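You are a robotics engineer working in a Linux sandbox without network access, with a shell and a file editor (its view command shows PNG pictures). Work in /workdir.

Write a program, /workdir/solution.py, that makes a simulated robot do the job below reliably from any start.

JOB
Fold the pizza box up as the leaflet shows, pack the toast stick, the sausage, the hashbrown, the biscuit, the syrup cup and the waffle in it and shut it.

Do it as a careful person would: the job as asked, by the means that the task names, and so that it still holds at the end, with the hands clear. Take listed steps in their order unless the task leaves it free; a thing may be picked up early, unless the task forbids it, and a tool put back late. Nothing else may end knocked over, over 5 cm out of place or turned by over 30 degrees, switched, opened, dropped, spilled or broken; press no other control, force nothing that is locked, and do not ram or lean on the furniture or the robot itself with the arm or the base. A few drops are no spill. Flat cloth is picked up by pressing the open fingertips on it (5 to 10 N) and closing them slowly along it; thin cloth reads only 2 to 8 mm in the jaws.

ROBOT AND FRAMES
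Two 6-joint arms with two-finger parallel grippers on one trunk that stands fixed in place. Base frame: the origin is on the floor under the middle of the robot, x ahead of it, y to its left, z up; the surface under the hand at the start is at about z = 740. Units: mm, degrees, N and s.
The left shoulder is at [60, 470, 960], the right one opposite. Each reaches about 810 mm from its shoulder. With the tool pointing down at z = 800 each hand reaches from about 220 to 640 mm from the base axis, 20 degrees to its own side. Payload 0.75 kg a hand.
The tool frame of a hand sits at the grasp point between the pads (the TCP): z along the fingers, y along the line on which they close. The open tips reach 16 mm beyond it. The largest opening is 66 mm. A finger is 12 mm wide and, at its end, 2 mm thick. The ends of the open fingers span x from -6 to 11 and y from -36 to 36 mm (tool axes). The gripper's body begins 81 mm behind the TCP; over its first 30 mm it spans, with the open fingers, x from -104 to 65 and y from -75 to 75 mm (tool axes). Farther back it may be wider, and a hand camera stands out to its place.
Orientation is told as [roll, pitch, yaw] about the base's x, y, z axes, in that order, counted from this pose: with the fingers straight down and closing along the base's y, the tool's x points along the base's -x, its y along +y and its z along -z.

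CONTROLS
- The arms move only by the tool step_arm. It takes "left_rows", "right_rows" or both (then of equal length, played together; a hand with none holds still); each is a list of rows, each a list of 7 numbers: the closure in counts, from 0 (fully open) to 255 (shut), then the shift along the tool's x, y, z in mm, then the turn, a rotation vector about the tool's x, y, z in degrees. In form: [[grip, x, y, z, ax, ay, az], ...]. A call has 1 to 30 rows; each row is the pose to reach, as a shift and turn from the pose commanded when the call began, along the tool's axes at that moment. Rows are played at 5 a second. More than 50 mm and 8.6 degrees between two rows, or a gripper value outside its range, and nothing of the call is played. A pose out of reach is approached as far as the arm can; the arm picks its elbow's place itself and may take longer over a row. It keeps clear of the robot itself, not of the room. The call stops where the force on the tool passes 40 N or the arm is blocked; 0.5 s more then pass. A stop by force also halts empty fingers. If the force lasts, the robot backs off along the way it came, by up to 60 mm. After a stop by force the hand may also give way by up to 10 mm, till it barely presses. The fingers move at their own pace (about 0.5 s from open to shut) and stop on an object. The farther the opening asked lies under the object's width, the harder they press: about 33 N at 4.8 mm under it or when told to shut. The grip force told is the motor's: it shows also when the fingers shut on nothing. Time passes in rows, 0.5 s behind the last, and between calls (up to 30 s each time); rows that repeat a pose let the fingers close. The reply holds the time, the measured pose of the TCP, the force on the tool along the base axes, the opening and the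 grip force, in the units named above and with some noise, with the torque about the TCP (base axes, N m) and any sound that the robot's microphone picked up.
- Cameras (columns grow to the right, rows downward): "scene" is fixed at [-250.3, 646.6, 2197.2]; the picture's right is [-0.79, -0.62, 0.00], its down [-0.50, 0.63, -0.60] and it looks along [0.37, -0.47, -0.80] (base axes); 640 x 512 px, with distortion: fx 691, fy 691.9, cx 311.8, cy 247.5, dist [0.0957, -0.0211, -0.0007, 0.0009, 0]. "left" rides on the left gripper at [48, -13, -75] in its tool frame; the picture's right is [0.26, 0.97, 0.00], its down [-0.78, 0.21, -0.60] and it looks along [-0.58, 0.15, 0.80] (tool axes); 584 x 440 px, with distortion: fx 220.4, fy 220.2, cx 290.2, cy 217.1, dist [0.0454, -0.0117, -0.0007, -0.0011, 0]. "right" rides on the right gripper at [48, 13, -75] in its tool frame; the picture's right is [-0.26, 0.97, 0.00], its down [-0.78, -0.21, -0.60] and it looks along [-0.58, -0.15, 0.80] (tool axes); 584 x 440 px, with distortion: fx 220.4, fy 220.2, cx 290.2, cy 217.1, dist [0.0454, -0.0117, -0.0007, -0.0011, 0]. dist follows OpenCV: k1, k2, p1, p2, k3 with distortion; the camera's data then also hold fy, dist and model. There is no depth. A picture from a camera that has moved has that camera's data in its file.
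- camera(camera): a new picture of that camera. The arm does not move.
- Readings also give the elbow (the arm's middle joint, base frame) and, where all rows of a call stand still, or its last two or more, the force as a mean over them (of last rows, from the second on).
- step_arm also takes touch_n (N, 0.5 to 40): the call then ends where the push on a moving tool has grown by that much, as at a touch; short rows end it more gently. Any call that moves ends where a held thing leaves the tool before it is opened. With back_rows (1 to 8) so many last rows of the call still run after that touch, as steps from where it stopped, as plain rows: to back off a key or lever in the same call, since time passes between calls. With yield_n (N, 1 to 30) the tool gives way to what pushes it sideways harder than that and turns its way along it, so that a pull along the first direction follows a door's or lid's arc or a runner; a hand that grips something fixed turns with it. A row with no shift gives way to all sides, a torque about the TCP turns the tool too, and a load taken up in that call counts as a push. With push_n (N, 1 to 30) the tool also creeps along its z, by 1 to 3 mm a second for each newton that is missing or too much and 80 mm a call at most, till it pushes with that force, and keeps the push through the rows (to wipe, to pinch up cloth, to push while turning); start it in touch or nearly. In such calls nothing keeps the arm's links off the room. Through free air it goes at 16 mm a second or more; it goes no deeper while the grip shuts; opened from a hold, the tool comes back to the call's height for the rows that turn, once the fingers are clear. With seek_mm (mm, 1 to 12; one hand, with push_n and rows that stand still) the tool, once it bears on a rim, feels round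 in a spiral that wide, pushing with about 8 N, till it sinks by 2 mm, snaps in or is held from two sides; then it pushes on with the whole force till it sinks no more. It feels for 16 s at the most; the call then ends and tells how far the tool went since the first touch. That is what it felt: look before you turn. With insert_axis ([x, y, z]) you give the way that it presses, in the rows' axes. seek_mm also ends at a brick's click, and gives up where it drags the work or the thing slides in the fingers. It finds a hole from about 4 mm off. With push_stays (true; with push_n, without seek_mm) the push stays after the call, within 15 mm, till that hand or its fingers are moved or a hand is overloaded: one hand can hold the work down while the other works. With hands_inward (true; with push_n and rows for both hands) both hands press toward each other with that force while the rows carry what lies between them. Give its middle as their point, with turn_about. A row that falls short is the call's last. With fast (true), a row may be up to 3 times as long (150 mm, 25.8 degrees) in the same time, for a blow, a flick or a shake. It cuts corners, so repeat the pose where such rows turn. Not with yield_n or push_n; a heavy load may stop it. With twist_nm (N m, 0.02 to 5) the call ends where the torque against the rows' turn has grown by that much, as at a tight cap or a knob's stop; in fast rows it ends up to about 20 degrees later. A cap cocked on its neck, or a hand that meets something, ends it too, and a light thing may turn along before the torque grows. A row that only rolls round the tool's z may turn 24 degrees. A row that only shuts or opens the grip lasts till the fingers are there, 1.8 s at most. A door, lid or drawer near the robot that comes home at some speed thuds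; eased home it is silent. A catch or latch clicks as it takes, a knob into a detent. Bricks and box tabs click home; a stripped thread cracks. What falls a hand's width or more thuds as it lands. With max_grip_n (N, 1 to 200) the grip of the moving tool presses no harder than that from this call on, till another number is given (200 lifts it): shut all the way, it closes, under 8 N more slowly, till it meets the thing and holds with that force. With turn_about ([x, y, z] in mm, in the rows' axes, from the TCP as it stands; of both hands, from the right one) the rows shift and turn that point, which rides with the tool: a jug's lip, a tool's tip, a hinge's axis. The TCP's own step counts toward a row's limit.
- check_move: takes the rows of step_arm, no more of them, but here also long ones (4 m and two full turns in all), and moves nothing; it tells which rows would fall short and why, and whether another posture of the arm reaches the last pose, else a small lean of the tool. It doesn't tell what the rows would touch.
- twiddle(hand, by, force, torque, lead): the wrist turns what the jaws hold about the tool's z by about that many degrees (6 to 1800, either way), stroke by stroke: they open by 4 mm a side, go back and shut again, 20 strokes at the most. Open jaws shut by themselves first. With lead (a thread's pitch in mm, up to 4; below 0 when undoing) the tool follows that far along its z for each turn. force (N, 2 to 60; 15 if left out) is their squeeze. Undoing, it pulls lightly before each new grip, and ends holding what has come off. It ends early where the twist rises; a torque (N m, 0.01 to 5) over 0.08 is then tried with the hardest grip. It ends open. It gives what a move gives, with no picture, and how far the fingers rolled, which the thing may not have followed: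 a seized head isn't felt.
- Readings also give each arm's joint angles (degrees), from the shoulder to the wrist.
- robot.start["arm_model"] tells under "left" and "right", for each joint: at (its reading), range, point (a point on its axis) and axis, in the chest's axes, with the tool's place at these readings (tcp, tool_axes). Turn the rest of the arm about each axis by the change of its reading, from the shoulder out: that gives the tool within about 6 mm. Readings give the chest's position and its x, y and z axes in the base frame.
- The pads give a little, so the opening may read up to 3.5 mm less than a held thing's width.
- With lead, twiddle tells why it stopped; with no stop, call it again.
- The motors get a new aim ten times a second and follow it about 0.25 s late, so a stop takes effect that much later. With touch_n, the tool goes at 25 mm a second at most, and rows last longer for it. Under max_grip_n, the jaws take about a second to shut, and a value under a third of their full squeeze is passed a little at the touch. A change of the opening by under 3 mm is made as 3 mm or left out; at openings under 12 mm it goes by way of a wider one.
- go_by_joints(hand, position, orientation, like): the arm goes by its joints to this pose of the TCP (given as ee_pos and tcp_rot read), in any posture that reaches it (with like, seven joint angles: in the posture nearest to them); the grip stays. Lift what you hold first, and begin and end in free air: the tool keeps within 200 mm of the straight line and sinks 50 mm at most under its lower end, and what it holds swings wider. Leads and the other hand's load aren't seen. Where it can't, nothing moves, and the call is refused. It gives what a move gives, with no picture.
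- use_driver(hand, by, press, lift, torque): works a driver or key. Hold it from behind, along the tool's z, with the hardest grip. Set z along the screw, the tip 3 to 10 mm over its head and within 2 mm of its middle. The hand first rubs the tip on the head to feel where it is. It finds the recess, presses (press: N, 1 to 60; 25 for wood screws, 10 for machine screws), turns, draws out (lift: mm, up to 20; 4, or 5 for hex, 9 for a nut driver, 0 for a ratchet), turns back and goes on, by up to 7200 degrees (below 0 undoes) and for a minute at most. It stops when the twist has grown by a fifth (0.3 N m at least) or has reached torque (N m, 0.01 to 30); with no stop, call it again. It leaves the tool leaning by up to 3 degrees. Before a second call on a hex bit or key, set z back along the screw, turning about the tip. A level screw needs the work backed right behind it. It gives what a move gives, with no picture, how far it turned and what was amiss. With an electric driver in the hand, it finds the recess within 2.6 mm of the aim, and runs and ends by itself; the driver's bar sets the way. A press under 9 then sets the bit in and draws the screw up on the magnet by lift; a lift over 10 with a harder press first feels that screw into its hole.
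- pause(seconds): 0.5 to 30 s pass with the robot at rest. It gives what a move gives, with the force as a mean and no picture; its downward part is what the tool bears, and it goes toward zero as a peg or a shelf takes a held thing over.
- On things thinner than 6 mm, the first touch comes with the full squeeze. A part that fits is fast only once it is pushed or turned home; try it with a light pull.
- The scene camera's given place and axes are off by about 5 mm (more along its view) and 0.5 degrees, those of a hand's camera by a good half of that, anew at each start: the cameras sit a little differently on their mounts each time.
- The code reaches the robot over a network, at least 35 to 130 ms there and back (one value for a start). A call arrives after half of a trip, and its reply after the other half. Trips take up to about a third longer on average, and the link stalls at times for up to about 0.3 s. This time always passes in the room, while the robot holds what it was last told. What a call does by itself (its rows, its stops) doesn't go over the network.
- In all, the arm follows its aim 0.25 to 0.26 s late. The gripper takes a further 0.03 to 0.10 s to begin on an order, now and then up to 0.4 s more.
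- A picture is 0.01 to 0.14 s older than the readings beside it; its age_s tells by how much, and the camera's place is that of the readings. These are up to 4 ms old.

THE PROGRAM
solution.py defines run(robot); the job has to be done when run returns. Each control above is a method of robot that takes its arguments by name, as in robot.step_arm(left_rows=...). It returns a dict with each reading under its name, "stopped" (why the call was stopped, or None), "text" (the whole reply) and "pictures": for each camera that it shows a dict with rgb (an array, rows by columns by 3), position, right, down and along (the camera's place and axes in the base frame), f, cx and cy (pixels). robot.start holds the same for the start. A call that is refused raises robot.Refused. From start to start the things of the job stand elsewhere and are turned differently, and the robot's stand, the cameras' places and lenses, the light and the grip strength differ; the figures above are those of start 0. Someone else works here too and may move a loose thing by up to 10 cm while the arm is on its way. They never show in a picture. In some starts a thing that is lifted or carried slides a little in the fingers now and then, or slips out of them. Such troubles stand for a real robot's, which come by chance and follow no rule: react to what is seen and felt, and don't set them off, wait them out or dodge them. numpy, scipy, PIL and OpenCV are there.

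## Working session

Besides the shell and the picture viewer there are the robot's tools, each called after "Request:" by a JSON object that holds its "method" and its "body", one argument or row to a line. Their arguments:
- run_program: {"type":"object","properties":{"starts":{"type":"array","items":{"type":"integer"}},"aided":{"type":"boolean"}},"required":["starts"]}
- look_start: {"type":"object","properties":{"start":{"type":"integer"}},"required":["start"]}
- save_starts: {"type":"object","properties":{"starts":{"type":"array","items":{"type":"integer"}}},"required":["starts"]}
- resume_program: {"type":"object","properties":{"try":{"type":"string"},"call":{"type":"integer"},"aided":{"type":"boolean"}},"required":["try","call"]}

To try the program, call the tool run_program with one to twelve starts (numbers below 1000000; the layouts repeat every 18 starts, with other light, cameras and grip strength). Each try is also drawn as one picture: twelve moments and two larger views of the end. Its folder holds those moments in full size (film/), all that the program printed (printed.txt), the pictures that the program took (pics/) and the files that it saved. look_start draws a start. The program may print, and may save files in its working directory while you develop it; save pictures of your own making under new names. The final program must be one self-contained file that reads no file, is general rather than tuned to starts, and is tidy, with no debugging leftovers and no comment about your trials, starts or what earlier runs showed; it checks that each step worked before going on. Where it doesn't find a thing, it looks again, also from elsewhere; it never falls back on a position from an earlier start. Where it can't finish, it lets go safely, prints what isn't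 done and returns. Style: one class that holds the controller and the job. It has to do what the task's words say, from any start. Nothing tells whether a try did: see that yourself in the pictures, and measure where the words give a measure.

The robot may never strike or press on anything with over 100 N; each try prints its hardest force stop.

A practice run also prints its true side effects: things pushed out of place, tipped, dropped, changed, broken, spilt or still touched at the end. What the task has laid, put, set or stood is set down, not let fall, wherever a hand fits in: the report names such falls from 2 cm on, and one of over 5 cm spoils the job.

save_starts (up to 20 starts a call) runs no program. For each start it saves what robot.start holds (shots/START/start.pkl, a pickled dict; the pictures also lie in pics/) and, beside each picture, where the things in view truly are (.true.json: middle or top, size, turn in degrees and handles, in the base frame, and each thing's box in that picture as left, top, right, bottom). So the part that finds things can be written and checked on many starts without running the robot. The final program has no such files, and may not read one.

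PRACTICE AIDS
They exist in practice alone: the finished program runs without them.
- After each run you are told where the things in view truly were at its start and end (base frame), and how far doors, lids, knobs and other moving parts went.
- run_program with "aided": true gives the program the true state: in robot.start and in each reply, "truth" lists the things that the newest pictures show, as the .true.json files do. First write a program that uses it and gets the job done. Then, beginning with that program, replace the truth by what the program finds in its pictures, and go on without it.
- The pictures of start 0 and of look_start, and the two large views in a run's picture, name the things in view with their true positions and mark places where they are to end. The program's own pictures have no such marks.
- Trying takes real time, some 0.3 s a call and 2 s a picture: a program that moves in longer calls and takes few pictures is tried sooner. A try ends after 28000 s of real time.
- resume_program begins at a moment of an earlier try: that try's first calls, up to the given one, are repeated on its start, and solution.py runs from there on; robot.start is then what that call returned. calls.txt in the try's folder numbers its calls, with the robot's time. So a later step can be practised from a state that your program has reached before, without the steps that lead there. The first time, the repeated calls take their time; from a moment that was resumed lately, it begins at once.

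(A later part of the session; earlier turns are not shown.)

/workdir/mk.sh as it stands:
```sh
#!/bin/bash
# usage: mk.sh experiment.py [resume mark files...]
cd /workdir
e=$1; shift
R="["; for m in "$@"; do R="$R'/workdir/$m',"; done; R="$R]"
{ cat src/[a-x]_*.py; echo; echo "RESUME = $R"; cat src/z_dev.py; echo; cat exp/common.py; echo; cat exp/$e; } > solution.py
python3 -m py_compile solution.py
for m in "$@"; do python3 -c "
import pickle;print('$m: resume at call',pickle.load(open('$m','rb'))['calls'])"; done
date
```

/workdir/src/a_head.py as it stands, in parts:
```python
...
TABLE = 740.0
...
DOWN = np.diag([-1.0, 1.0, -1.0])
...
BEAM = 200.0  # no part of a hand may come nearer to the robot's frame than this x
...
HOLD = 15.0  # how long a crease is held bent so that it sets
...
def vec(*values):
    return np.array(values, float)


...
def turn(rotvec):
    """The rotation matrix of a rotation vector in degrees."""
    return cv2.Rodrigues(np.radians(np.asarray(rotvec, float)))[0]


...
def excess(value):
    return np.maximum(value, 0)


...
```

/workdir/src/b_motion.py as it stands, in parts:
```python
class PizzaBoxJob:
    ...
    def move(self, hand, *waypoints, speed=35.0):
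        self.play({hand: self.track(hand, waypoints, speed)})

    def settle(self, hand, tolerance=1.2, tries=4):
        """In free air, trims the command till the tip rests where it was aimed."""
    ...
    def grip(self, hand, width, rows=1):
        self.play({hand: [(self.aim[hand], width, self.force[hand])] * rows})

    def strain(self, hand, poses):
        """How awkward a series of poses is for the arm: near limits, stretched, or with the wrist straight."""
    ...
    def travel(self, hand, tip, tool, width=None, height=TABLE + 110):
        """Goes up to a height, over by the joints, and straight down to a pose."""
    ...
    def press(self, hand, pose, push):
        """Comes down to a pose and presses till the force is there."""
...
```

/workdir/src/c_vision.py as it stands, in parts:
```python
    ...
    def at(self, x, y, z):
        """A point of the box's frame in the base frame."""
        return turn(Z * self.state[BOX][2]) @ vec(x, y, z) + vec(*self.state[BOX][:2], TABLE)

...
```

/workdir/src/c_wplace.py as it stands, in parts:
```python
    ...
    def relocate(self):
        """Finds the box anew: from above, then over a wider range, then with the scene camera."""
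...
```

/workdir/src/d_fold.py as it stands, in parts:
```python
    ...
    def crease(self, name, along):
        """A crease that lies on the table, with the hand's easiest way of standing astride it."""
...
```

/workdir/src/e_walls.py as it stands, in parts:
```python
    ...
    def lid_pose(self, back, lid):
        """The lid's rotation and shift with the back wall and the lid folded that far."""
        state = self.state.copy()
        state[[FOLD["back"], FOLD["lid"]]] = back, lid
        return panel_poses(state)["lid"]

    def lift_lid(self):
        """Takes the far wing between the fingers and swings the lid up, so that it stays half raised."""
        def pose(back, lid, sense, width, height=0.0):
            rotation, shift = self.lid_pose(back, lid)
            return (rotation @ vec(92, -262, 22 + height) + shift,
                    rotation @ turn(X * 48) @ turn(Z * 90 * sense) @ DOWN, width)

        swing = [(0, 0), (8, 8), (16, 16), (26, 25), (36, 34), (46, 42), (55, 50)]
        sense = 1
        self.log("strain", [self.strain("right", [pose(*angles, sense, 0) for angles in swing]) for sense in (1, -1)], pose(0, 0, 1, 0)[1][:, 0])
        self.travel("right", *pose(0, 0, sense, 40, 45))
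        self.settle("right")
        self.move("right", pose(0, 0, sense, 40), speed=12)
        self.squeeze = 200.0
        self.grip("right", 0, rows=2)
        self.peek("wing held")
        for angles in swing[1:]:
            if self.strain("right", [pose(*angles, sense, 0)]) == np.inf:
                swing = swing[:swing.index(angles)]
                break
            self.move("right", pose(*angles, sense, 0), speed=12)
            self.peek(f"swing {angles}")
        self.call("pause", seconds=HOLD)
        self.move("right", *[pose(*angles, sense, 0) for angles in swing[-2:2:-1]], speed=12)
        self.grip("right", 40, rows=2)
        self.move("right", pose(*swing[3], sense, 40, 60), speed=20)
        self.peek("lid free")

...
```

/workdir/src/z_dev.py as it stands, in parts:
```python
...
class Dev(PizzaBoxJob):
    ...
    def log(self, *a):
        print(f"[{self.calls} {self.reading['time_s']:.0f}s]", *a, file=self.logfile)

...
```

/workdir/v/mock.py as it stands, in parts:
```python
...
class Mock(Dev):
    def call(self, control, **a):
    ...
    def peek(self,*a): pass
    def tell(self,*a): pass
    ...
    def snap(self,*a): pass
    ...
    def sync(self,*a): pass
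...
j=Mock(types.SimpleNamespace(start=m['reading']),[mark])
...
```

View /workdir/v/a.png

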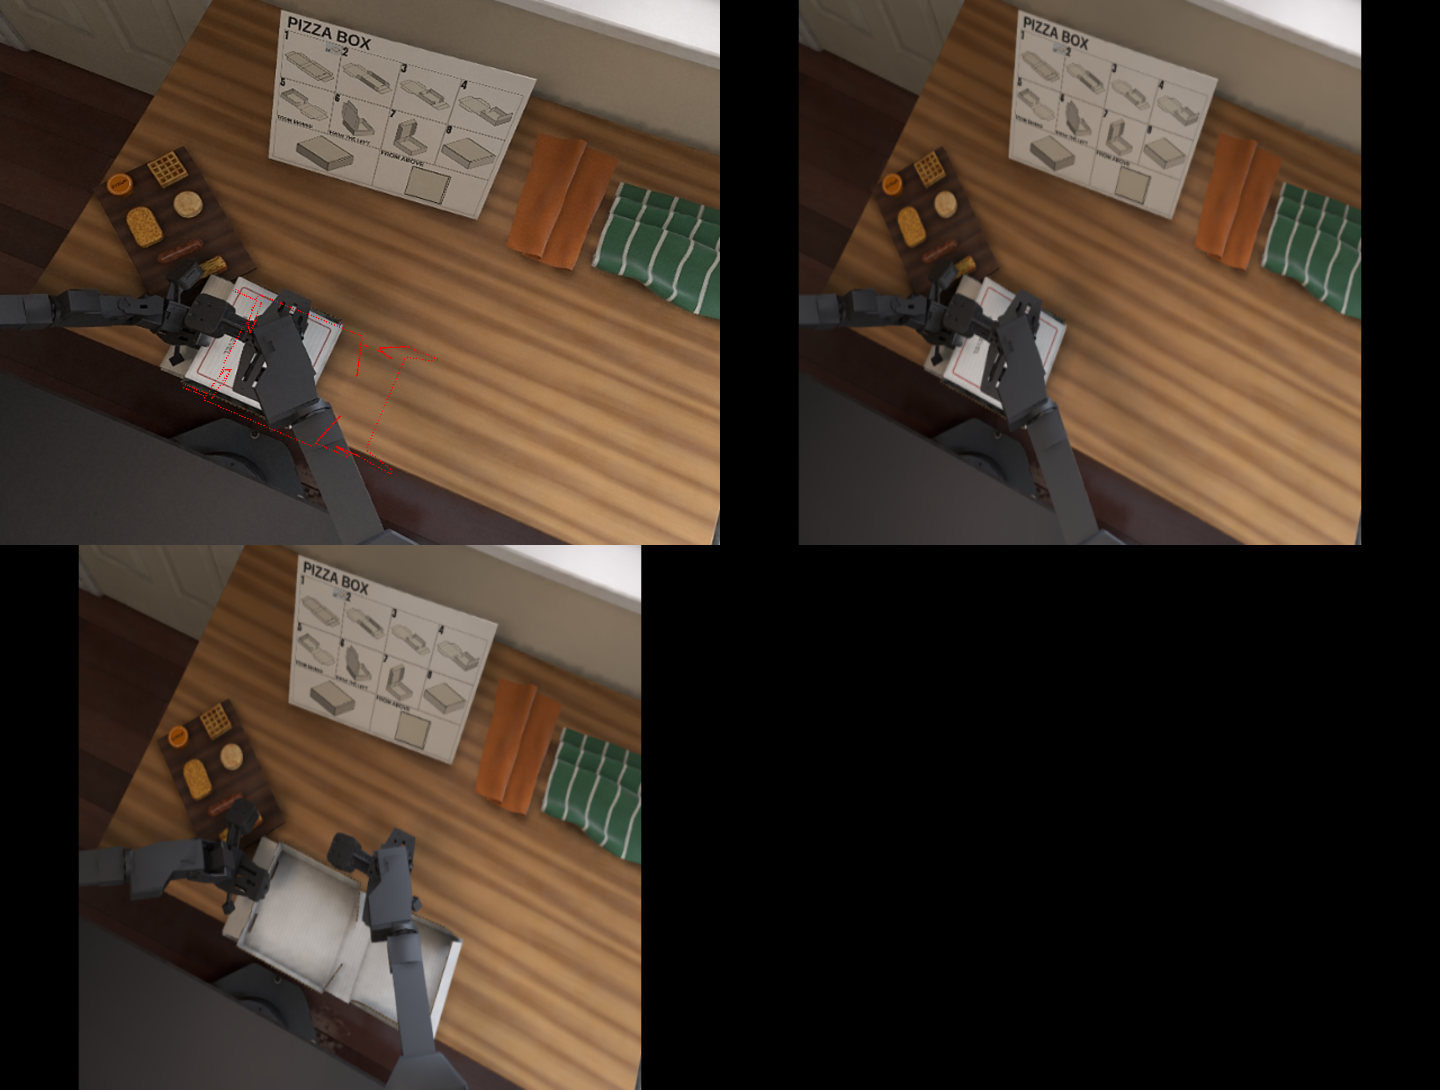

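```bash
cd /workdir && python3 - <<'E'
s=open('src/e_walls.py').read()
a=s.index('    def lift_lid(self):')
s=s[:a]+'''    def hold_tray(self):
        """The left hand takes a side wall and bears down on it."""
        def pose(s, sense, lean, height=0.0, width=40.0):
            return self.at(s * 97, 40, 38 + height), turn(self.way(-lean, 0, 0)) @ self.tool(-Z, X * sense), width

        way = min(product((1, -1), (1, -1), (30, 40, 50)), key=lambda way: self.strain(
            "left", [pose(*way, 50), pose(*way)]) + abs(way[2] - 40) / 5 + excess(BEAM + 85 - pose(*way)[0][0]))
        self.log("hold", way)
        self.travel("left", *pose(*way, 30))
        self.settle("left")
        self.move("left", pose(*way), speed=12)
        self.squeeze = 200.0
        self.grip("left", 0, rows=2)
        self.move("left", (*pose(*way, 0, 0), -Z * 8))
        self.tell("holding", "left")
        return partial(pose, *way)

    def lift_lid(self):
        """Takes a wing between the fingers and swings the lid up, so that it stays half raised."""
        def pose(s, sense, back, lid, width, height=0.0):
            rotation, shift = self.lid_pose(back, lid)
            return (rotation @ vec(s * 92, -262, 24 + height) + shift,
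                    rotation @ turn(X * (30 + 0.25 * (back + lid))) @ turn(Z * 90 * sense) @ DOWN, width)

        swing = [(0, 0), (7, 7), (14, 14), (22, 22), (30, 30), (38, 38), (45, 45)]
        way = min(product((1, -1), (1, -1)), key=lambda way: self.strain(
            "right", [pose(*way, *angles, 0) for angles in swing]) + excess(BEAM + 85 - pose(*way, 0, 0, 0)[0][0]))
        self.log("wing", way, self.strain("right", [pose(*way, *angles, 0) for angles in swing]))
        pose = partial(pose, *way)
        self.travel("right", *pose(0, 0, 40, 45))
        self.settle("right")
        self.move("right", pose(0, 0, 40), speed=12)
        self.grip("right", 0, rows=2)
        self.snap("scene")
        self.peek("wing held")
        for angles in swing[1:]:
            self.move("right", pose(*angles, 0), speed=10)
            self.peek(f"swing {angles}")
        self.call("pause", seconds=HOLD)
        self.move("right", *[pose(*angles, 0) for angles in swing[-2:2:-1]], speed=12)
        self.peek("lowered")
        self.grip("right", 40, rows=2)
        self.move("right", pose(*swing[3], 40, 60), speed=20)
        self.peek("lid free")

    def pushing(self, back, lid, along, lean, gap=0.0):
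        """The right hand's pose with both fingertips on the lid's outer face, that far from its crease."""
        rotation, shift = self.lid_pose(back, lid)
        return (rotation @ vec(0, -157.2 - along, -3 - gap) + shift,
                turn(self.way(lean, 0, 0)) @ self.tool(-Z, -X), 50.0)
'''
open('src/e_walls.py','w').write(s)
E
cat > exp/e18.py <<'E'
def experiment(j):
    j.sync("right"); j.cheat = True
    j.relocate()
    j.snap("scene"); j.tell("start")
    holding = j.hold_tray()
    j.lift_lid()
    j.travel("right", *j.pushing(0, 8, 240, 62), height=TABLE + 260)
    j.snap("scene")
    for step in [(0, 8, 172, 62), (12, 10, 165, 62), (25, 20, 155, 62), (40, 28, 150, 60), (58, 28, 110, 56), (75, 25, 65, 52),
                 (88, 28, 55, 46)]:
        j.move("right", j.pushing(*step), speed=10); j.tell(f"push {step}")
    j.snap("scene")
    j.move("left", holding(), speed=3); j.move("left", holding(40), speed=15)
    tip, tool, _ = holding(40)
    j.move("left", (tip + j.way(0, 90, 10), tool), speed=25); j.tell("left off")
    j.snap("left", "front"); j.snap("scene")
    for step in [(90, 40, 55, 38), (90, 50, 55, 30), (90, 60, 58, 24), (90, 70, 62, 18), (90, 76, 66, 15), (90, 82, 72, 12), (90, 88, 80, 8)]:
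        j.move("right", j.pushing(*step), speed=5); j.tell(f"push {step}")
    j.press("right", j.pushing(90, 90, 80, 8), 8); j.tell("pressed")
    j.snap("left", "pressed"); j.snap("scene")
    j.call("pause", seconds=20); j.tell("held")
    for gap in (2, 5, 10, 20, 40, 80):
        j.move("right", j.pushing(90, 90, 80, 8, gap), speed=3); j.tell(f"released {gap}")
    j.call("pause", seconds=10); j.tell("rested")
    j.snap("left", "released"); j.snap("scene")
E
./mk.sh e18.py runs/061_start12/mark_end.pkl && timeout 500 python3 v/mock.py runs/061_start12/mark_end.pkl; tail -5 /tmp/mock/log.txt | cut -c1-200
```

```text
runs/061_start12/mark_end.pkl: resume at call 628
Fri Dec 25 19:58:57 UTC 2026
calls 674 time 1447
[629 1318s] hold (-1, 1, 40)
[633 1327s] wing (1, -1) 0.14610944556518757
```

```bash
cd /workdir; ls; ls src exp v; wc -l src/*.py solution.py; cat mk.sh
```

```text
__pycache__
cam.py
ctl.py
exp
fit0.py
job.py
kin.py
lg.sh
lg1.sh
lg2.sh
lgs.sh
mk.sh
pics
runs
shots
solution.py
src
src_old2
src_old3
src_old4
src_old5
src_old6
start0
v
exp:
common.py
e1.py
e10.py
e11.py
e12.py
e13.py
e14.py
e15.py
e16.py
e17.py
e18.py
e2.py
e3.py
e4.py
e5.py
e6.py
e7.py
e8.py
e9.py

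src:
a_head.py
b_motion.py
c_vision.py
c_wplace.py
d_fold.py
e_walls.py
x_job.py
z_dev.py

v:
a.png
b.png
dump.py
film.py
geo.py
lay.py
lay2.py
lay3.py
lib.py
map.py
mock.py
mosaic.png
occ.py
ov.py
res.pkl
rows.py
scenes0.png
scenes1.png
scenes2.png
t1.py
t10.py
t11.py
t2.py
t3.py
t4.py
t5.py
t6.py
t7.py
t8.py
t9.py
tops.py
tops2.py
tq.py
tq2.py
   254 src/a_head.py
   238 src/b_motion.py
   265 src/c_vision.py
   152 src/c_wplace.py
   254 src/d_fold.py
   180 src/e_walls.py
    39 src/x_job.py
   154 src/z_dev.py
  1565 solution.py
  3101 total
#!/bin/bash
# usage: mk.sh experiment.py [resume mark files...]
cd /workdir
e=$1; shift
R="["; for m in "$@"; do R="$R'/workdir/$m',"; done; R="$R]"
{ cat src/[a-x]_*.py; echo; echo "RESUME = $R"; cat src/z_dev.py; echo; cat exp/common.py; echo; cat exp/$e; } > solution.py
python3 -m py_compile solution.py
for m in "$@"; do python3 -c "
import pickle;print('$m: resume at call',pickle.load(open('$m','rb'))['calls'])"; done
date
```

```bash
cd /workdir; cat exp/e18.py; cat src/e_walls.py
```

```text
def experiment(j):
    j.sync("right"); j.cheat = True
    j.relocate()
    j.snap("scene"); j.tell("start")
    holding = j.hold_tray()
    j.lift_lid()
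    j.travel("right", *j.pushing(0, 8, 240, 62), height=TABLE + 260)
    j.snap("scene")
    for step in [(0, 8, 172, 62), (12, 10, 165, 62), (25, 20, 155, 62), (40, 28, 150, 60), (58, 28, 110, 56), (75, 25, 65, 52),
                 (88, 28, 55, 46)]:
        j.move("right", j.pushing(*step), speed=10); j.tell(f"push {step}")
    j.snap("scene")
    j.move("left", holding(), speed=3); j.move("left", holding(40), speed=15)
    tip, tool, _ = holding(40)
    j.move("left", (tip + j.way(0, 90, 10), tool), speed=25); j.tell("left off")
    j.snap("left", "front"); j.snap("scene")
    for step in [(90, 40, 55, 38), (90, 50, 55, 30), (90, 60, 58, 24), (90, 70, 62, 18), (90, 76, 66, 15), (90, 82, 72, 12), (90, 88, 80, 8)]:
        j.move("right", j.pushing(*step), speed=5); j.tell(f"push {step}")
    j.press("right", j.pushing(90, 90, 80, 8), 8); j.tell("pressed")
    j.snap("left", "pressed"); j.snap("scene")
    j.call("pause", seconds=20); j.tell("held")
    for gap in (2, 5, 10, 20, 40, 80):
        j.move("right", j.pushing(90, 90, 80, 8, gap), speed=3); j.tell(f"released {gap}")
    j.call("pause", seconds=10); j.tell("rested")
    j.snap("left", "released"); j.snap("scene")

    # ------------------------------------------------------------------ the front wall

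    def outside(self, sense, slant, y, z, lean, width):
        """The left hand's pose with its outer fingertip there, leaning out over the front wall and along it."""
        axes = turn(self.way(-lean, 0, 0)) @ turn(self.way(0, -slant, 0))
        across, along = axes @ self.way(0, 1, 0), axes @ -Z
        return (self.at(0, y, z) - across * width / 2,
                np.array([np.cross(across * sense, along), across * sense, along]).T, width)

    def holding_floor(self, height=0.0):
        """The right hand's pose with both fingertips on the back of the floor."""
        return self.at(0, -62, CARD + 1.5 + height), self.tool((0, 0.4, -1), (-1, 0, 0)), 56.0

    def front_cost(self, spot):
        """The cost of working on the front wall with the left hand, while the right one holds the floor."""
        wall = spot(0, 101.5)
        ahead, toward = spot(0, 102.5) - wall, SHOULDER["left"][:2] - wall
        reach = np.linalg.norm(toward, axis=1)
        bearing = np.degrees(np.arctan2(ahead[:, 0] * toward[:, 1] - ahead[:, 1] * toward[:, 0], (ahead * toward).sum(1)))
        return (0.4 * excess(reach - 540) + 2 * excess(reach - 690) + 1.2 * excess(np.abs(bearing - 35) - 8)
                + 2 * excess(BEAM + 105 - np.minimum(wall[:, 0], spot(0, -100)[:, 0] + 10))
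                + 3 * excess(15 - on_map(self.room, spot(0, 175))) + 3 * excess(25 - on_map(self.support, spot(0, 165))))

    def survey_left(self):
        """Learns how the left hand and its camera sit, from views of the box's front."""
        toward = (self.at(0, 100, 0) - SHOULDER["left"]) * [1, 1, 0]
        out, pictures = unit(toward), []
        for back, side, lean, yaw, height in ((150, 0, 10, 0, 170), (110, 50, 30, 60, 160), (110, -10, 30, -60, 160),
                                              (50, 20, 38, -90, 150), (50, 20, 38, 90, 150)):
            tip = SHOULDER["left"] + out * min(np.linalg.norm(toward) - back, 560 + 3.3 * lean) + np.cross(Z, out) * side
            tool = turn(np.cross(out, Z) * lean) @ turn(Z * (np.degrees(np.arctan2(out[1], out[0])) + yaw)) @ DOWN
            self.travel("left", vec(max(tip[0], BEAM + 130), tip[1], TABLE + height), tool, height=0)
            pictures.append(self.shoot("left"))
        self.sight_fingers(pictures)
        for picture in pictures:
            self.observe(picture)

    def fold_front(self):
        """The left hand raises the front wall, rolls the inner wall over the ears and clamps the two together."""
        def arc(radius, angle):
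            a = np.radians(angle)
            return 101.5 + radius * np.cos(a), 1.5 + radius * np.sin(a), 33 + 9 * (angle / 90) ** 2, OPEN

        rise = [arc(*place) for place in ((49, 16), (47, 30), (46, 45), (46, 60), (46, 72), (45.5, 82), (45, 88))]
        over = [(103, 39, 45, OPEN), (103, 32, 48, OPEN)] + [(103, 32, 48, width) for width in (48, 40, 34, 29, 25)]

        def cost(sense, slant):
            return (self.strain("left", [self.outside(sense, slant, *step) for step in [arc(60, 0)] + rise + over])
                    + abs(slant) / 2 + excess(BEAM + 105 + 1.7 * slant - self.at(0, 100, 0)[0]) / 2)

        sense, slant = min(product((1, -1), range(-16, 25, 4)), key=lambda way: cost(*way))
        self.log("front", sense, slant, cost(sense, slant))
        if cost(sense, slant) == np.inf:
            raise Failed("the left hand can't reach the front wall")
        outside = partial(self.outside, sense, slant)
        self.travel("left", *outside(175, 80, 33, OPEN))
        self.look("left")
        self.travel("right", *self.holding_floor(12))
        self.settle("right")
        self.press("right", self.holding_floor(), 18)
        held = self.pose("right")[0] - self.at(0, 0, 0)

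        def fingertip():
            """Where the outer fingertip is from the wall's crease; the box is where the right hand holds it."""
            self.state[BOX][:2] = (self.pose("right")[0] - held)[:2]
            return self.local(self.fingertips("left", sense)[1])[1:] - [101.5, 1.5]

        def go(step):
            fingertip()
            self.move("left", outside(*step), speed=4)
            self.tell(f"go {np.round(step)} {fingertip() + [101.5, 1.5]}", "left")

        def slip_under():
            for y in np.arange(165, 149, -3.0):
                self.move("left", (*outside(y, low, 33, OPEN), -Z), speed=3)
                self.tell(f"feel {y} {fingertip()}", "left")
                if fingertip()[0] + 101.5 > y + 3.5:
                    return False
            return True

        self.move("left", outside(190, 60, 33, OPEN), outside(174, 10, 33, OPEN), speed=14)
        self.settle("left")
        self.press("left", outside(171, 1.2, 33, OPEN), 7)
        low = fingertip()[1] + 2
        for count in range(4):
            self.move("left", outside(169, low + 0.5, 33, OPEN), speed=4)
            if slip_under():
                break
            for angles in ((0, 2, 4, 7), (10, 14, 18), (23, 28, 33), (38, 43, 48)):
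                radius = np.linalg.norm(fingertip())
                self.move("left", *[(*outside(*arc(radius, a)), turn(self.way(a, 0, 0)) @ self.way(0, -7, 2))
                                    for a in angles], speed=5)
                self.tell(f"lift {fingertip()}", "left")
            self.move("left", *[outside(*arc(*place)) for place in ((64, 35), (68, 20), (69, 6))], speed=6)
        else:
            raise Failed("the front wall doesn't come up")
        for step in rise + rise[-1:]:
            go(step)
            self.strive("left")
        self.peek("up")
        self.hook("up")
        self.squeeze = 16.0
        self.effort["left"][:] = 0
        for step, down in zip(over, (3, 4, 3, 4, 6, 8, 10)):
            fingertip()
            self.move("left", (*outside(*step), self.way(0, -4, -down)), speed=2)
            self.tell(f"over {step} {fingertip() + [101.5, 1.5]}", "left")
        self.hook("pinched")

        def pushing(y, z):
            return self.at(0, y - 3.7, z), turn(self.way(42, 0, 0)) @ self.tool(-Z, -X), 40.0

        self.move("right", self.holding_floor(4), speed=3)
        self.tell("let go", "left")
        self.move("right", self.holding_floor(55), pushing(58, 56), speed=14)
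        self.settle("right")
        for y, z in ((62, 38), (70, 28), (80, 21), (90, 17), (94, 16)):
            self.move("right", (*pushing(y, z), self.way(0, 1, 0) * np.interp(y, [60, 94], [0, 5])), speed=4)
            self.tell(f"push {y} {z}")
        self.hook("pushed", outside, pushing)

    # ------------------------------------------------------------------ the lid

    def lid_pose(self, back, lid):
        """The lid's rotation and shift with the back wall and the lid folded that far."""
        state = self.state.copy()
        state[[FOLD["back"], FOLD["lid"]]] = back, lid
        return panel_poses(state)["lid"]

    def hold_tray(self):
        """The left hand takes a side wall and bears down on it."""
        def pose(s, sense, lean, height=0.0, width=40.0):
            return self.at(s * 97, 40, 38 + height), turn(self.way(-lean, 0, 0)) @ self.tool(-Z, X * sense), width

        way = min(product((1, -1), (1, -1), (30, 40, 50)), key=lambda way: self.strain(
            "left", [pose(*way, 50), pose(*way)]) + abs(way[2] - 40) / 5 + excess(BEAM + 85 - pose(*way)[0][0]))
        self.log("hold", way)
        self.travel("left", *pose(*way, 30))
        self.settle("left")
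        self.move("left", pose(*way), speed=12)
        self.squeeze = 200.0
        self.grip("left", 0, rows=2)
        self.move("left", (*pose(*way, 0, 0), -Z * 8))
        self.tell("holding", "left")
        return partial(pose, *way)

    def lift_lid(self):
        """Takes a wing between the fingers and swings the lid up, so that it stays half raised."""
        def pose(s, sense, back, lid, width, height=0.0):
            rotation, shift = self.lid_pose(back, lid)
            return (rotation @ vec(s * 92, -262, 24 + height) + shift,
                    rotation @ turn(X * (30 + 0.25 * (back + lid))) @ turn(Z * 90 * sense) @ DOWN, width)

        swing = [(0, 0), (7, 7), (14, 14), (22, 22), (30, 30), (38, 38), (45, 45)]
        way = min(product((1, -1), (1, -1)), key=lambda way: self.strain(
            "right", [pose(*way, *angles, 0) for angles in swing]) + excess(BEAM + 85 - pose(*way, 0, 0, 0)[0][0]))
        self.log("wing", way, self.strain("right", [pose(*way, *angles, 0) for angles in swing]))
        pose = partial(pose, *way)
        self.travel("right", *pose(0, 0, 40, 45))
        self.settle("right")
        self.move("right", pose(0, 0, 40), speed=12)
        self.grip("right", 0, rows=2)
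        self.snap("scene")
        self.peek("wing held")
        for angles in swing[1:]:
            self.move("right", pose(*angles, 0), speed=10)
            self.peek(f"swing {angles}")
        self.call("pause", seconds=HOLD)
        self.move("right", *[pose(*angles, 0) for angles in swing[-2:2:-1]], speed=12)
        self.peek("lowered")
        self.grip("right", 40, rows=2)
        self.move("right", pose(*swing[3], 40, 60), speed=20)
        self.peek("lid free")

    def pushing(self, back, lid, along, lean, gap=0.0):
        """The right hand's pose with both fingertips on the lid's outer face, that far from its crease."""
        rotation, shift = self.lid_pose(back, lid)
        return (rotation @ vec(0, -157.2 - along, -3 - gap) + shift,
                turn(self.way(lean, 0, 0)) @ self.tool(-Z, -X), 50.0)
```

Request:
{"method": "resume_program", "body": {
  "try": "061_start12",
  "call": 628,
  "aided": true
}}

```text
start 12: the program ran to its end; ended at 1468 s after 65 calls; force stops 0; side effects: go box lid is still touched; picture: runs/062_start12/film.png
truly, at the start (base frame, mm): pizza box middle [543.0, -251.0, 741.0], turned -175.0 degrees; toast stick middle [453.0, 91.0, 762.0], turned -35.0 degrees; pizza box inside top [543.0, -253.0, 743.0], turned -175.0 degrees; sausage middle [481.0, 145.0, 762.0], turned -40.0 degrees; hashbrown middle [501.0, 230.0, 760.0], turned 51.0 degrees; biscuit middle [573.0, 176.0, 764.0], turned -37.0 degrees; syrup cup middle [558.0, 306.0, 763.0], turned -37.0 degrees; waffle middle [625.0, 246.0, 760.0], turned -34.0 degrees; pizza box right front ear middle [410.0, -134.0, 741.0], turned to -0.0 degrees (shut 90.0, open 0.0); serving board middle [522.0, 183.0, 746.0], turned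 -37.0 degrees; pizza box inner wall middle [528.0, -64.0, 741.0], turned to -0.0 degrees (shut 90.0, open 0.0); pizza box wall top middle [531.0, -94.0, 741.0], turned to -0.0 degrees (shut 90.0, open 0.0); pizza box front wall middle [533.0, -123.0, 741.0], turned to -0.0 degrees (shut 90.0, open 0.0); pizza box right side middle [420.0, -261.0, 741.0], turned to 0.0 degrees (shut 90.0, open 0.0); pizza box left front ear middle [656.0, -114.0, 741.0], turned to -0.0 degrees (shut 90.0, open 0.0); pizza box right back ear middle [431.0, -388.0, 741.0], turned to 0.0 degrees (shut 90.0, open 0.0)
truly, at the end (base frame, mm): pizza box middle [307.0, -6.0, 754.0], turned 166.0 degrees; toast stick middle [454.0, 94.0, 762.0], turned -35.0 degrees; pizza box inside top [307.0, -7.0, 755.0], turned 166.0 degrees; sausage middle [482.0, 148.0, 762.0], turned -40.0 degrees; hashbrown middle [503.0, 233.0, 760.0], turned 51.0 degrees; biscuit middle [574.0, 179.0, 764.0], turned -37.0 degrees; syrup cup middle [560.0, 308.0, 763.0], turned -37.0 degrees; waffle middle [627.0, 248.0, 760.0], turned -34.0 degrees; pizza box left lid wing middle [369.0, -145.0, 875.0], turned to 85.7 degrees (shut 90.0, open 0.0); pizza box right side middle [215.0, 21.0, 780.0], turned to 90.8 degrees (shut 90.0, open 0.0); pizza box lid middle [273.0, -143.0, 874.0], turned to 83.2 degrees (shut 90.0, open 0.0); pizza box right back ear middle [217.0, -87.0, 792.0], turned to 78.2 degrees (shut 90.0, open 0.0); pizza box lid flap middle [281.0, -110.0, 965.0], turned to 96.2 degrees (shut 90.0, open 0.0); pizza box left back ear middle [349.0, -121.0, 793.0], turned to 75.2 degrees (shut 90.0, open 0.0); pizza box right lid wing middle [192.0, -101.0, 875.0], turned to 99.9 degrees (shut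 90.0, open 0.0); pizza box wall top middle [333.0, 95.0, 795.0], turned to 85.7 degrees (shut 90.0, open 0.0)
truly, parts that move: pizza box right front ear turns from 90 (shut) to 0 (open) degrees: -0 at the start, -0 to 97.2 on the way, 89.6 at the end; pizza box inner wall turns from 90 (shut) to 0 (open) degrees: -0 at the start, -0 to 119.2 on the way, 93.4 at the end; pizza box wall top turns from 90 (shut) to 0 (open) degrees: -0 at the start, -0 to 87 on the way, 85.7 at the end; pizza box front wall turns from 90 (shut) to 0 (open) degrees: -0 at the start, -0 to 91.7 on the way, 89.5 at the end; pizza box right side turns from 90 (shut) to 0 (open) degrees: 0 at the start, 0 to 91.4 on the way, 90.8 at the end; pizza box left front ear turns from 90 (shut) to 0 (open) degrees: -0 at the start, -0 to 98.9 on the way, 89.6 at the end; pizza box right back ear turns from 90 (shut) to 0 (open) degrees: 0 at the start, 0 to 87.2 on the way, 78.2 at the end; pizza box lid flap turns from 90 (shut) to 0 (open) degrees: 96.7 at the start, 96.2 to 96.7 on the way, 96.2 at the end
```

```bash
cd /workdir; cat lg2.sh; ./lg2.sh runs/062_start12 0 2>&1 | cut -c1-330 | head -90; ls runs/062_start12 runs/062_start12/pics
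```

```text
#!/bin/bash
# lg2.sh rundir from [to] [drop-pattern] [width]
grep -v '^ ' /workdir/runs/$1/log.txt | awk -F'[[ ]' -v a=${2:-0} -v b=${3:-9999} '$2>=a && $2<=b' | sed -E "s/ +/ /g; s/\[ /[/g; s/ \]/]/g; s/, 74[12],/,/; s/, 0\)/)/; s/the commanded pose.*//; s/^\[([0-9]+) [0-9]+s\]/\1/; s/, /,/g; s/ box / /; s/ (${4:-NBE|FBE|FW|NW|flap})=[0-9]+//g; s/ tip \[[^]]*\]//" | cut -c1-${5:-170}
grep -A40 Traceback /workdir/runs/$1/log.txt | grep -E 'line|Error|Failed' | tail -5 | cut -c1-150
grep: /workdir/runs/runs/062_start12/log.txt: No such file or directory
grep: /workdir/runs/runs/062_start12/log.txt: No such file or directory
runs/062_start12:
calls.txt
data.pkl
film
film.png
log.txt
mark_end.pkl
ov_0631_look.png
ov_0632_scene.png
ov_0645_scene.png
ov_0658_scene.png
ov_0666_scene.png
ov_0670_front.png
ov_0671_scene.png
ov_0682_pressed.png
ov_0683_scene.png
ov_0692_released.png
ov_0693_scene.png
pics
printed.txt
shot0629.pkl
shot0631.pkl
shot0632.pkl
shot0645.pkl
shot0658.pkl
shot0666.pkl
shot0670.pkl
shot0671.pkl
shot0682.pkl
shot0683.pkl
shot0692.pkl
shot0693.pkl
solution.py

runs/062_start12/pics:
691_scene.json
691_scene.png
692_right.json
692_right.png
694_right.json
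694_right.png
695_scene.json
695_scene.png
708_scene.json
708_scene.png
721_scene.json
721_scene.png
729_scene.json
729_scene.png
733_left.json
733_left.png
734_scene.json
734_scene.png
745_left.json
745_left.png
746_scene.json
746_scene.png
755_left.json
755_left.png
756_scene.json
756_scene.png
```

View /workdir/runs/062_start12/film.png

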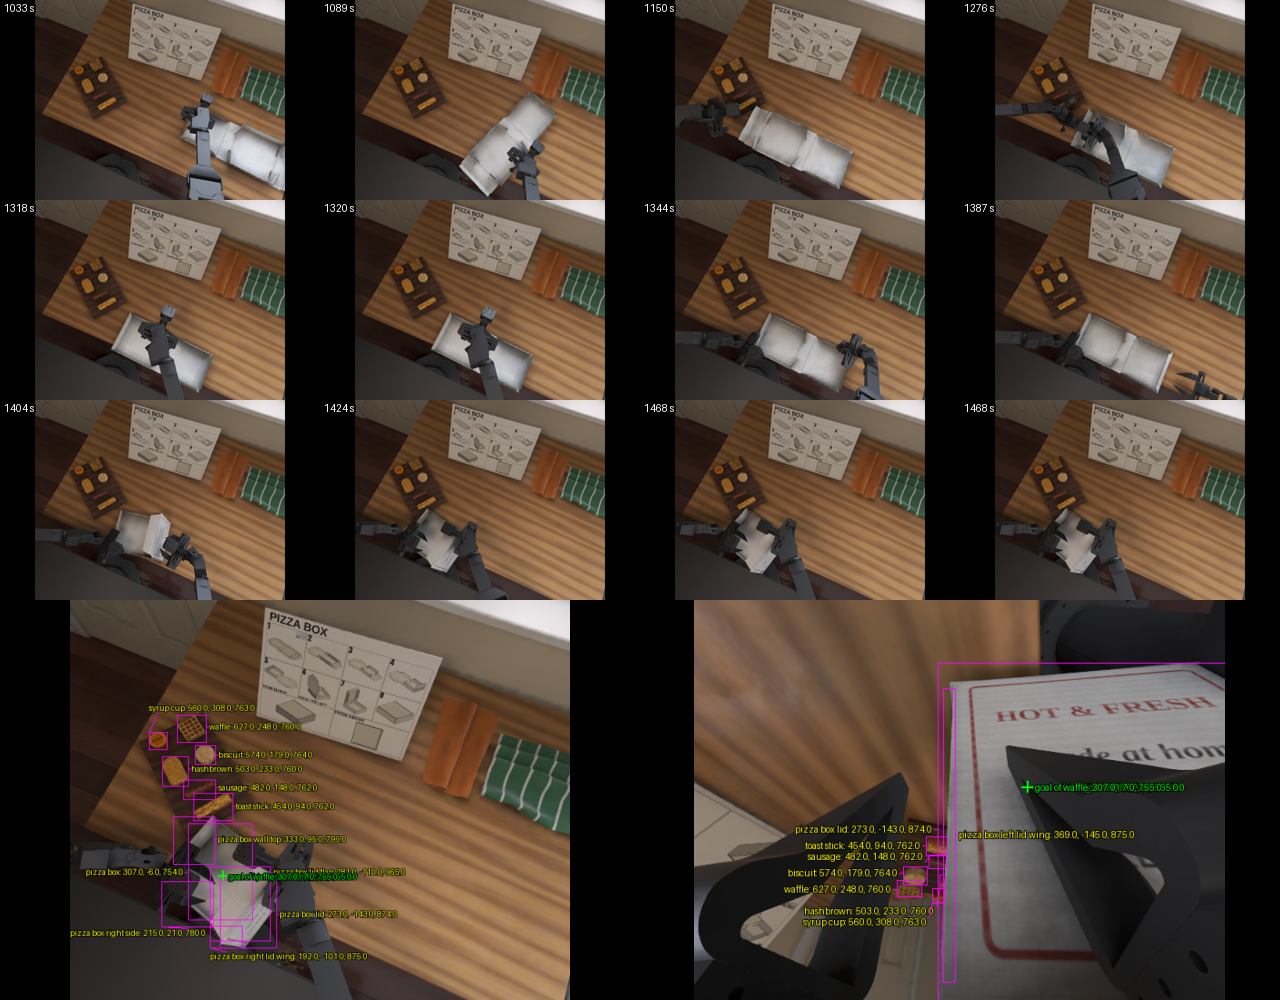

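```bash
cd /workdir; ./lg2.sh 062_start12 0 9999 xxxx 300 | head -90; tail -5 runs/062_start12/printed.txt | cut -c1-300
```

```text
629 sync [351. -147. -2.6] {'inner': 93,'top': 86,'front': 90,'near': 89,'NBE': 72,'FBE': 74,'far': 89}
631 look right 135/0 d [-4.4 -2.6 -0.7] 
632 start err [0.5 -3.6 -2.4] w 64.8 gf 0.0 F [0.3 0.1 -0.5] (351,-144,-2) inner=93 top=86 front=90 near=89 NBE=72 FBE=74 far=89
632 hold (-1,1,40)
638 holding err [-0.6 -0.8 0.] w 1.9 gf 23.2 F [1.3 -2.3 4.9] (350,-143,-2) inner=93 top=86 front=90 near=89 NBE=72 FBE=74 far=89
638 wing (1,-1) 0.15562714880270576
645 wing held err [0.7 3. 0.5] w 1.9 gf 23.0 F [-0.2 -0.2 -1.] (350,-143,-2) inner=93 top=86 front=90 near=89 NBE=72 flap=96 FW=90
646 swing (7,7) err [0.9 1.4 -0.4] w 1.9 gf 22.8 F [0.1 0.6 -1.1] (351,-142,744,-2,2) inner=93 top=86 front=90 near=90 NBE=72 lid=3 flap=96 FW=88
647 swing (14,14) err [3.2 -1.8 1.7] w 1.9 gf 23.2 F [-0.4 -0.5 -0.5] (353,-141,749,-1,5) inner=93 top=86 front=90 near=90 NBE=72 lid=13 flap=96 FW=86
648 swing (22,22) err [7.9 -5.2 4.1] w 1.9 gf 23.3 F [1.8 -0.1 -1.] (355,-139,753,1,7) inner=93 top=86 front=90 near=89 lid=22 flap=96 FW=84 FBE=74
649 swing (30,30) err [10.5 -10.4 6.9] w 1.9 gf 23.4 F [-0.4 -2.1 -3.] (358,-136,757,3,9) inner=93 top=86 front=90 near=89 lid=34 flap=96 FW=82 FBE=74
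650 swing (38,38) err [12.6 -9.8 8.9] w 1.9 gf 23.3 F [-0.5 -3.2 -2.9] (360,-133,757,4,9) inner=93 top=86 front=90 near=89 lid=50 flap=96 FW=81 FBE=74
651 swing (45,45) err [15.1 -10.4 10.5] w 2.2 gf 22.7 F [-1.6 -4.5 -3.7] (362,-131,757,5,9) inner=93 top=86 front=90 near=89 lid=63 flap=96 FW=80 FBE=74
653 lowered err [3.8 3.5 3.3] w 1.9 gf 23.4 F [0.2 1.9 -1.6] (354,-140,750,0,5) inner=93 top=86 front=90 near=91 lid=36 flap=96 FW=86 FBE=74
655 lid free err [7.1 -3.4 8.7] w 40.0 gf 0.1 F [0.5 0. 0.4] (351,-142,745,-2,2) inner=93 top=86 front=90 near=91 NBE=73 lid=24 FW=86 FBE=74
659 push (0,8,172,62) err [-4.4 10.5 -3.] w 49.0 gf 0.0 F [1.1 -0.5 -1.6] (351,-142,744,-2,2) inner=93 top=86 front=90 near=91 lid=24 flap=96 NW=100 FW=86
660 push (12,10,165,62) err [-5.9 7.9 -2.6] w 49.0 gf 0.1 F [-0.1 -0.5 -1.7] (351,-142,744,-2,2) inner=93 top=86 front=90 near=91 lid=29 flap=96 NW=100 FW=86
661 push (25,20,155,62) err [-6.2 3.1 -2.4] w 49.0 gf 0.0 F [-0.8 -0. -0.7] (351,-142,744,-2,2) inner=93 top=86 front=90 near=91 lid=46 flap=96 NW=100 FW=86
662 push (40,28,150,60) err [-6. 0.1 -2.5] w 49.0 gf 0.0 F [0.2 -1.5 -0.9] (351,-142,744,-2,2) inner=93 top=86 front=90 near=91 lid=69 flap=96 NW=100 FW=86
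663 push (58,28,110,56) err [-1.5 -0.4 -0.7] w 49.0 gf 0.1 F [1.6 -0.1 -1.3] (351,-142,744,-2,2) inner=93 top=86 front=90 near=91 lid=89 flap=96 NW=100 FW=86
664 push (75,25,65,52) err [8.2 -8.6 1.4] w 48.7 gf 0.2 F [2.5 -8.1 1.8] (359,-131,744,3,2) inner=93 top=86 front=90 near=90 lid=91 flap=96 NW=100 FW=86
665 push (88,28,55,46) err [27.2 -25. 2.9] w 49.9 gf 0.1 F [5.7 -17.8 4.2] (370,-115,11) inner=93 top=86 front=90 near=91 NBE=87 lid=90 flap=96 NW=100
669 left off err [3.2 2.8 3.6] w 51.1 gf 0.1 F [0.9 -1.2 0.4] (346,-46,-5) inner=93 top=86 front=90 near=91 lid=78 flap=96 NW=100 FW=86
672 push (90,40,55,38) err [3.7 0.8 2.5] w 51.1 gf 0.0 F [-0.9 -0.6 0.6] (336,-36,-8) inner=93 top=86 front=90 near=91 lid=80 flap=96 FW=86 FBE=75
673 push (90,50,55,30) err [4.4 1.2 3.5] w 51.1 gf 0.1 F [-0.9 -1.1 -1.4] (336,-36,-8) inner=93 top=86 near=91 lid=84 flap=96 FW=86 back=5 FBE=75
674 push (90,60,58,24) err [6.8 -0.7 5.3] w 51.1 gf 0.1 F [-1.9 -1.8 -0.4] (336,-36,-8) inner=93 top=86 near=91 lid=88 flap=96 FW=86 back=6 FBE=75
675 push (90,70,62,18) err [8.4 -0.7 5.] w 51.1 gf 0.1 F [1.2 0.1 1.] (336,-36,-8) inner=93 top=86 near=91 lid=94 flap=96 FW=86 back=6 FBE=75
676 push (90,76,66,15) err [11.7 -0.6 6.6] w 51.1 gf 0.0 F [1.2 -1. 0.7] (324,-25,-10) top=86 near=91 lid=94 flap=96 NW=100 FW=86 back=6 FBE=75
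677 push (90,82,72,12) err [10.9 0.5 5.9] w 51.1 gf 0.2 F [-0.1 -1.8 -0.2] (316,-17,-13) top=86 near=91 NBE=78 lid=94 NW=100 FW=86 back=6 FBE=75
678 push (90,88,80,8) err [14.2 -2.5 8.2] w 51.1 gf 0.1 F [-1.3 -3.3 1.6] (313,-12,-12) top=86 near=91 NBE=87 lid=94 NW=100 FW=86 back=10 FBE=91
681 pressed err [12. -5.3 3.] w 51.1 gf 0.0 F [0.5 -2.9 5.4] (312,-11,-12) top=86 near=91 NBE=87 lid=93 NW=100 FW=86 back=10 FBE=91
684 held err [11.7 -5.6 2.5] w 51.1 gf 0.1 F [-0.5 -2.8 6.2] (312,-11,-12) top=86 near=91 NBE=87 lid=94 NW=100 FW=86 back=10 FBE=92
685 released 2 err [13.1 -1.4 6.3] w 51.1 gf 0.1 F [0.6 -1.3 0.1] (311,-10,744,-13,1) top=86 near=91 NBE=85 lid=93 NW=100 FW=86 back=10 FBE=87
686 released 5 err [12.7 -1. 7.3] w 51.1 gf 0.1 F [0.2 -0.7 0.7] (310,-10,744,-13,2) top=86 near=91 NBE=82 lid=93 NW=100 FW=86 back=9 FBE=80
687 released 10 err [12.8 0. 6.1] w 51.1 gf 0.3 F [-0.4 0.1 0.1] (310,-9,745,-13,2) top=86 near=91 NBE=81 lid=93 NW=100 FW=86 back=9 FBE=77
688 released 20 err [12.9 0.8 7.4] w 51.1 gf 0.1 F [1.8 1. -0.1] (310,-9,748,-13,4) top=86 near=91 NBE=80 lid=92 NW=100 FW=86 back=8 FBE=75
689 released 40 err [11.6 -0.3 7.] w 51.1 gf 0.1 F [0.1 -1.2 -1.6] (309,-8,750,-13,5) top=86 near=91 NBE=80 lid=89 flap=96 NW=100 FW=86 FBE=75
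690 released 80 err [10. -1.8 6.2] w 51.1 gf 0.1 F [2.2 1.8 -0.3] (307,-6,754,-14,7) top=86 near=91 NBE=78 lid=83 flap=96 NW=100 FW=86 FBE=75
691 rested err [9.6 -2.5 6.1] w 51.1 gf 0.0 F [1.3 0.9 0.2] (307,-6,754,-14,7) top=86 near=91 NBE=78 lid=83 flap=96 NW=100 FW=86 FBE=75
693 MARK end call 693
```

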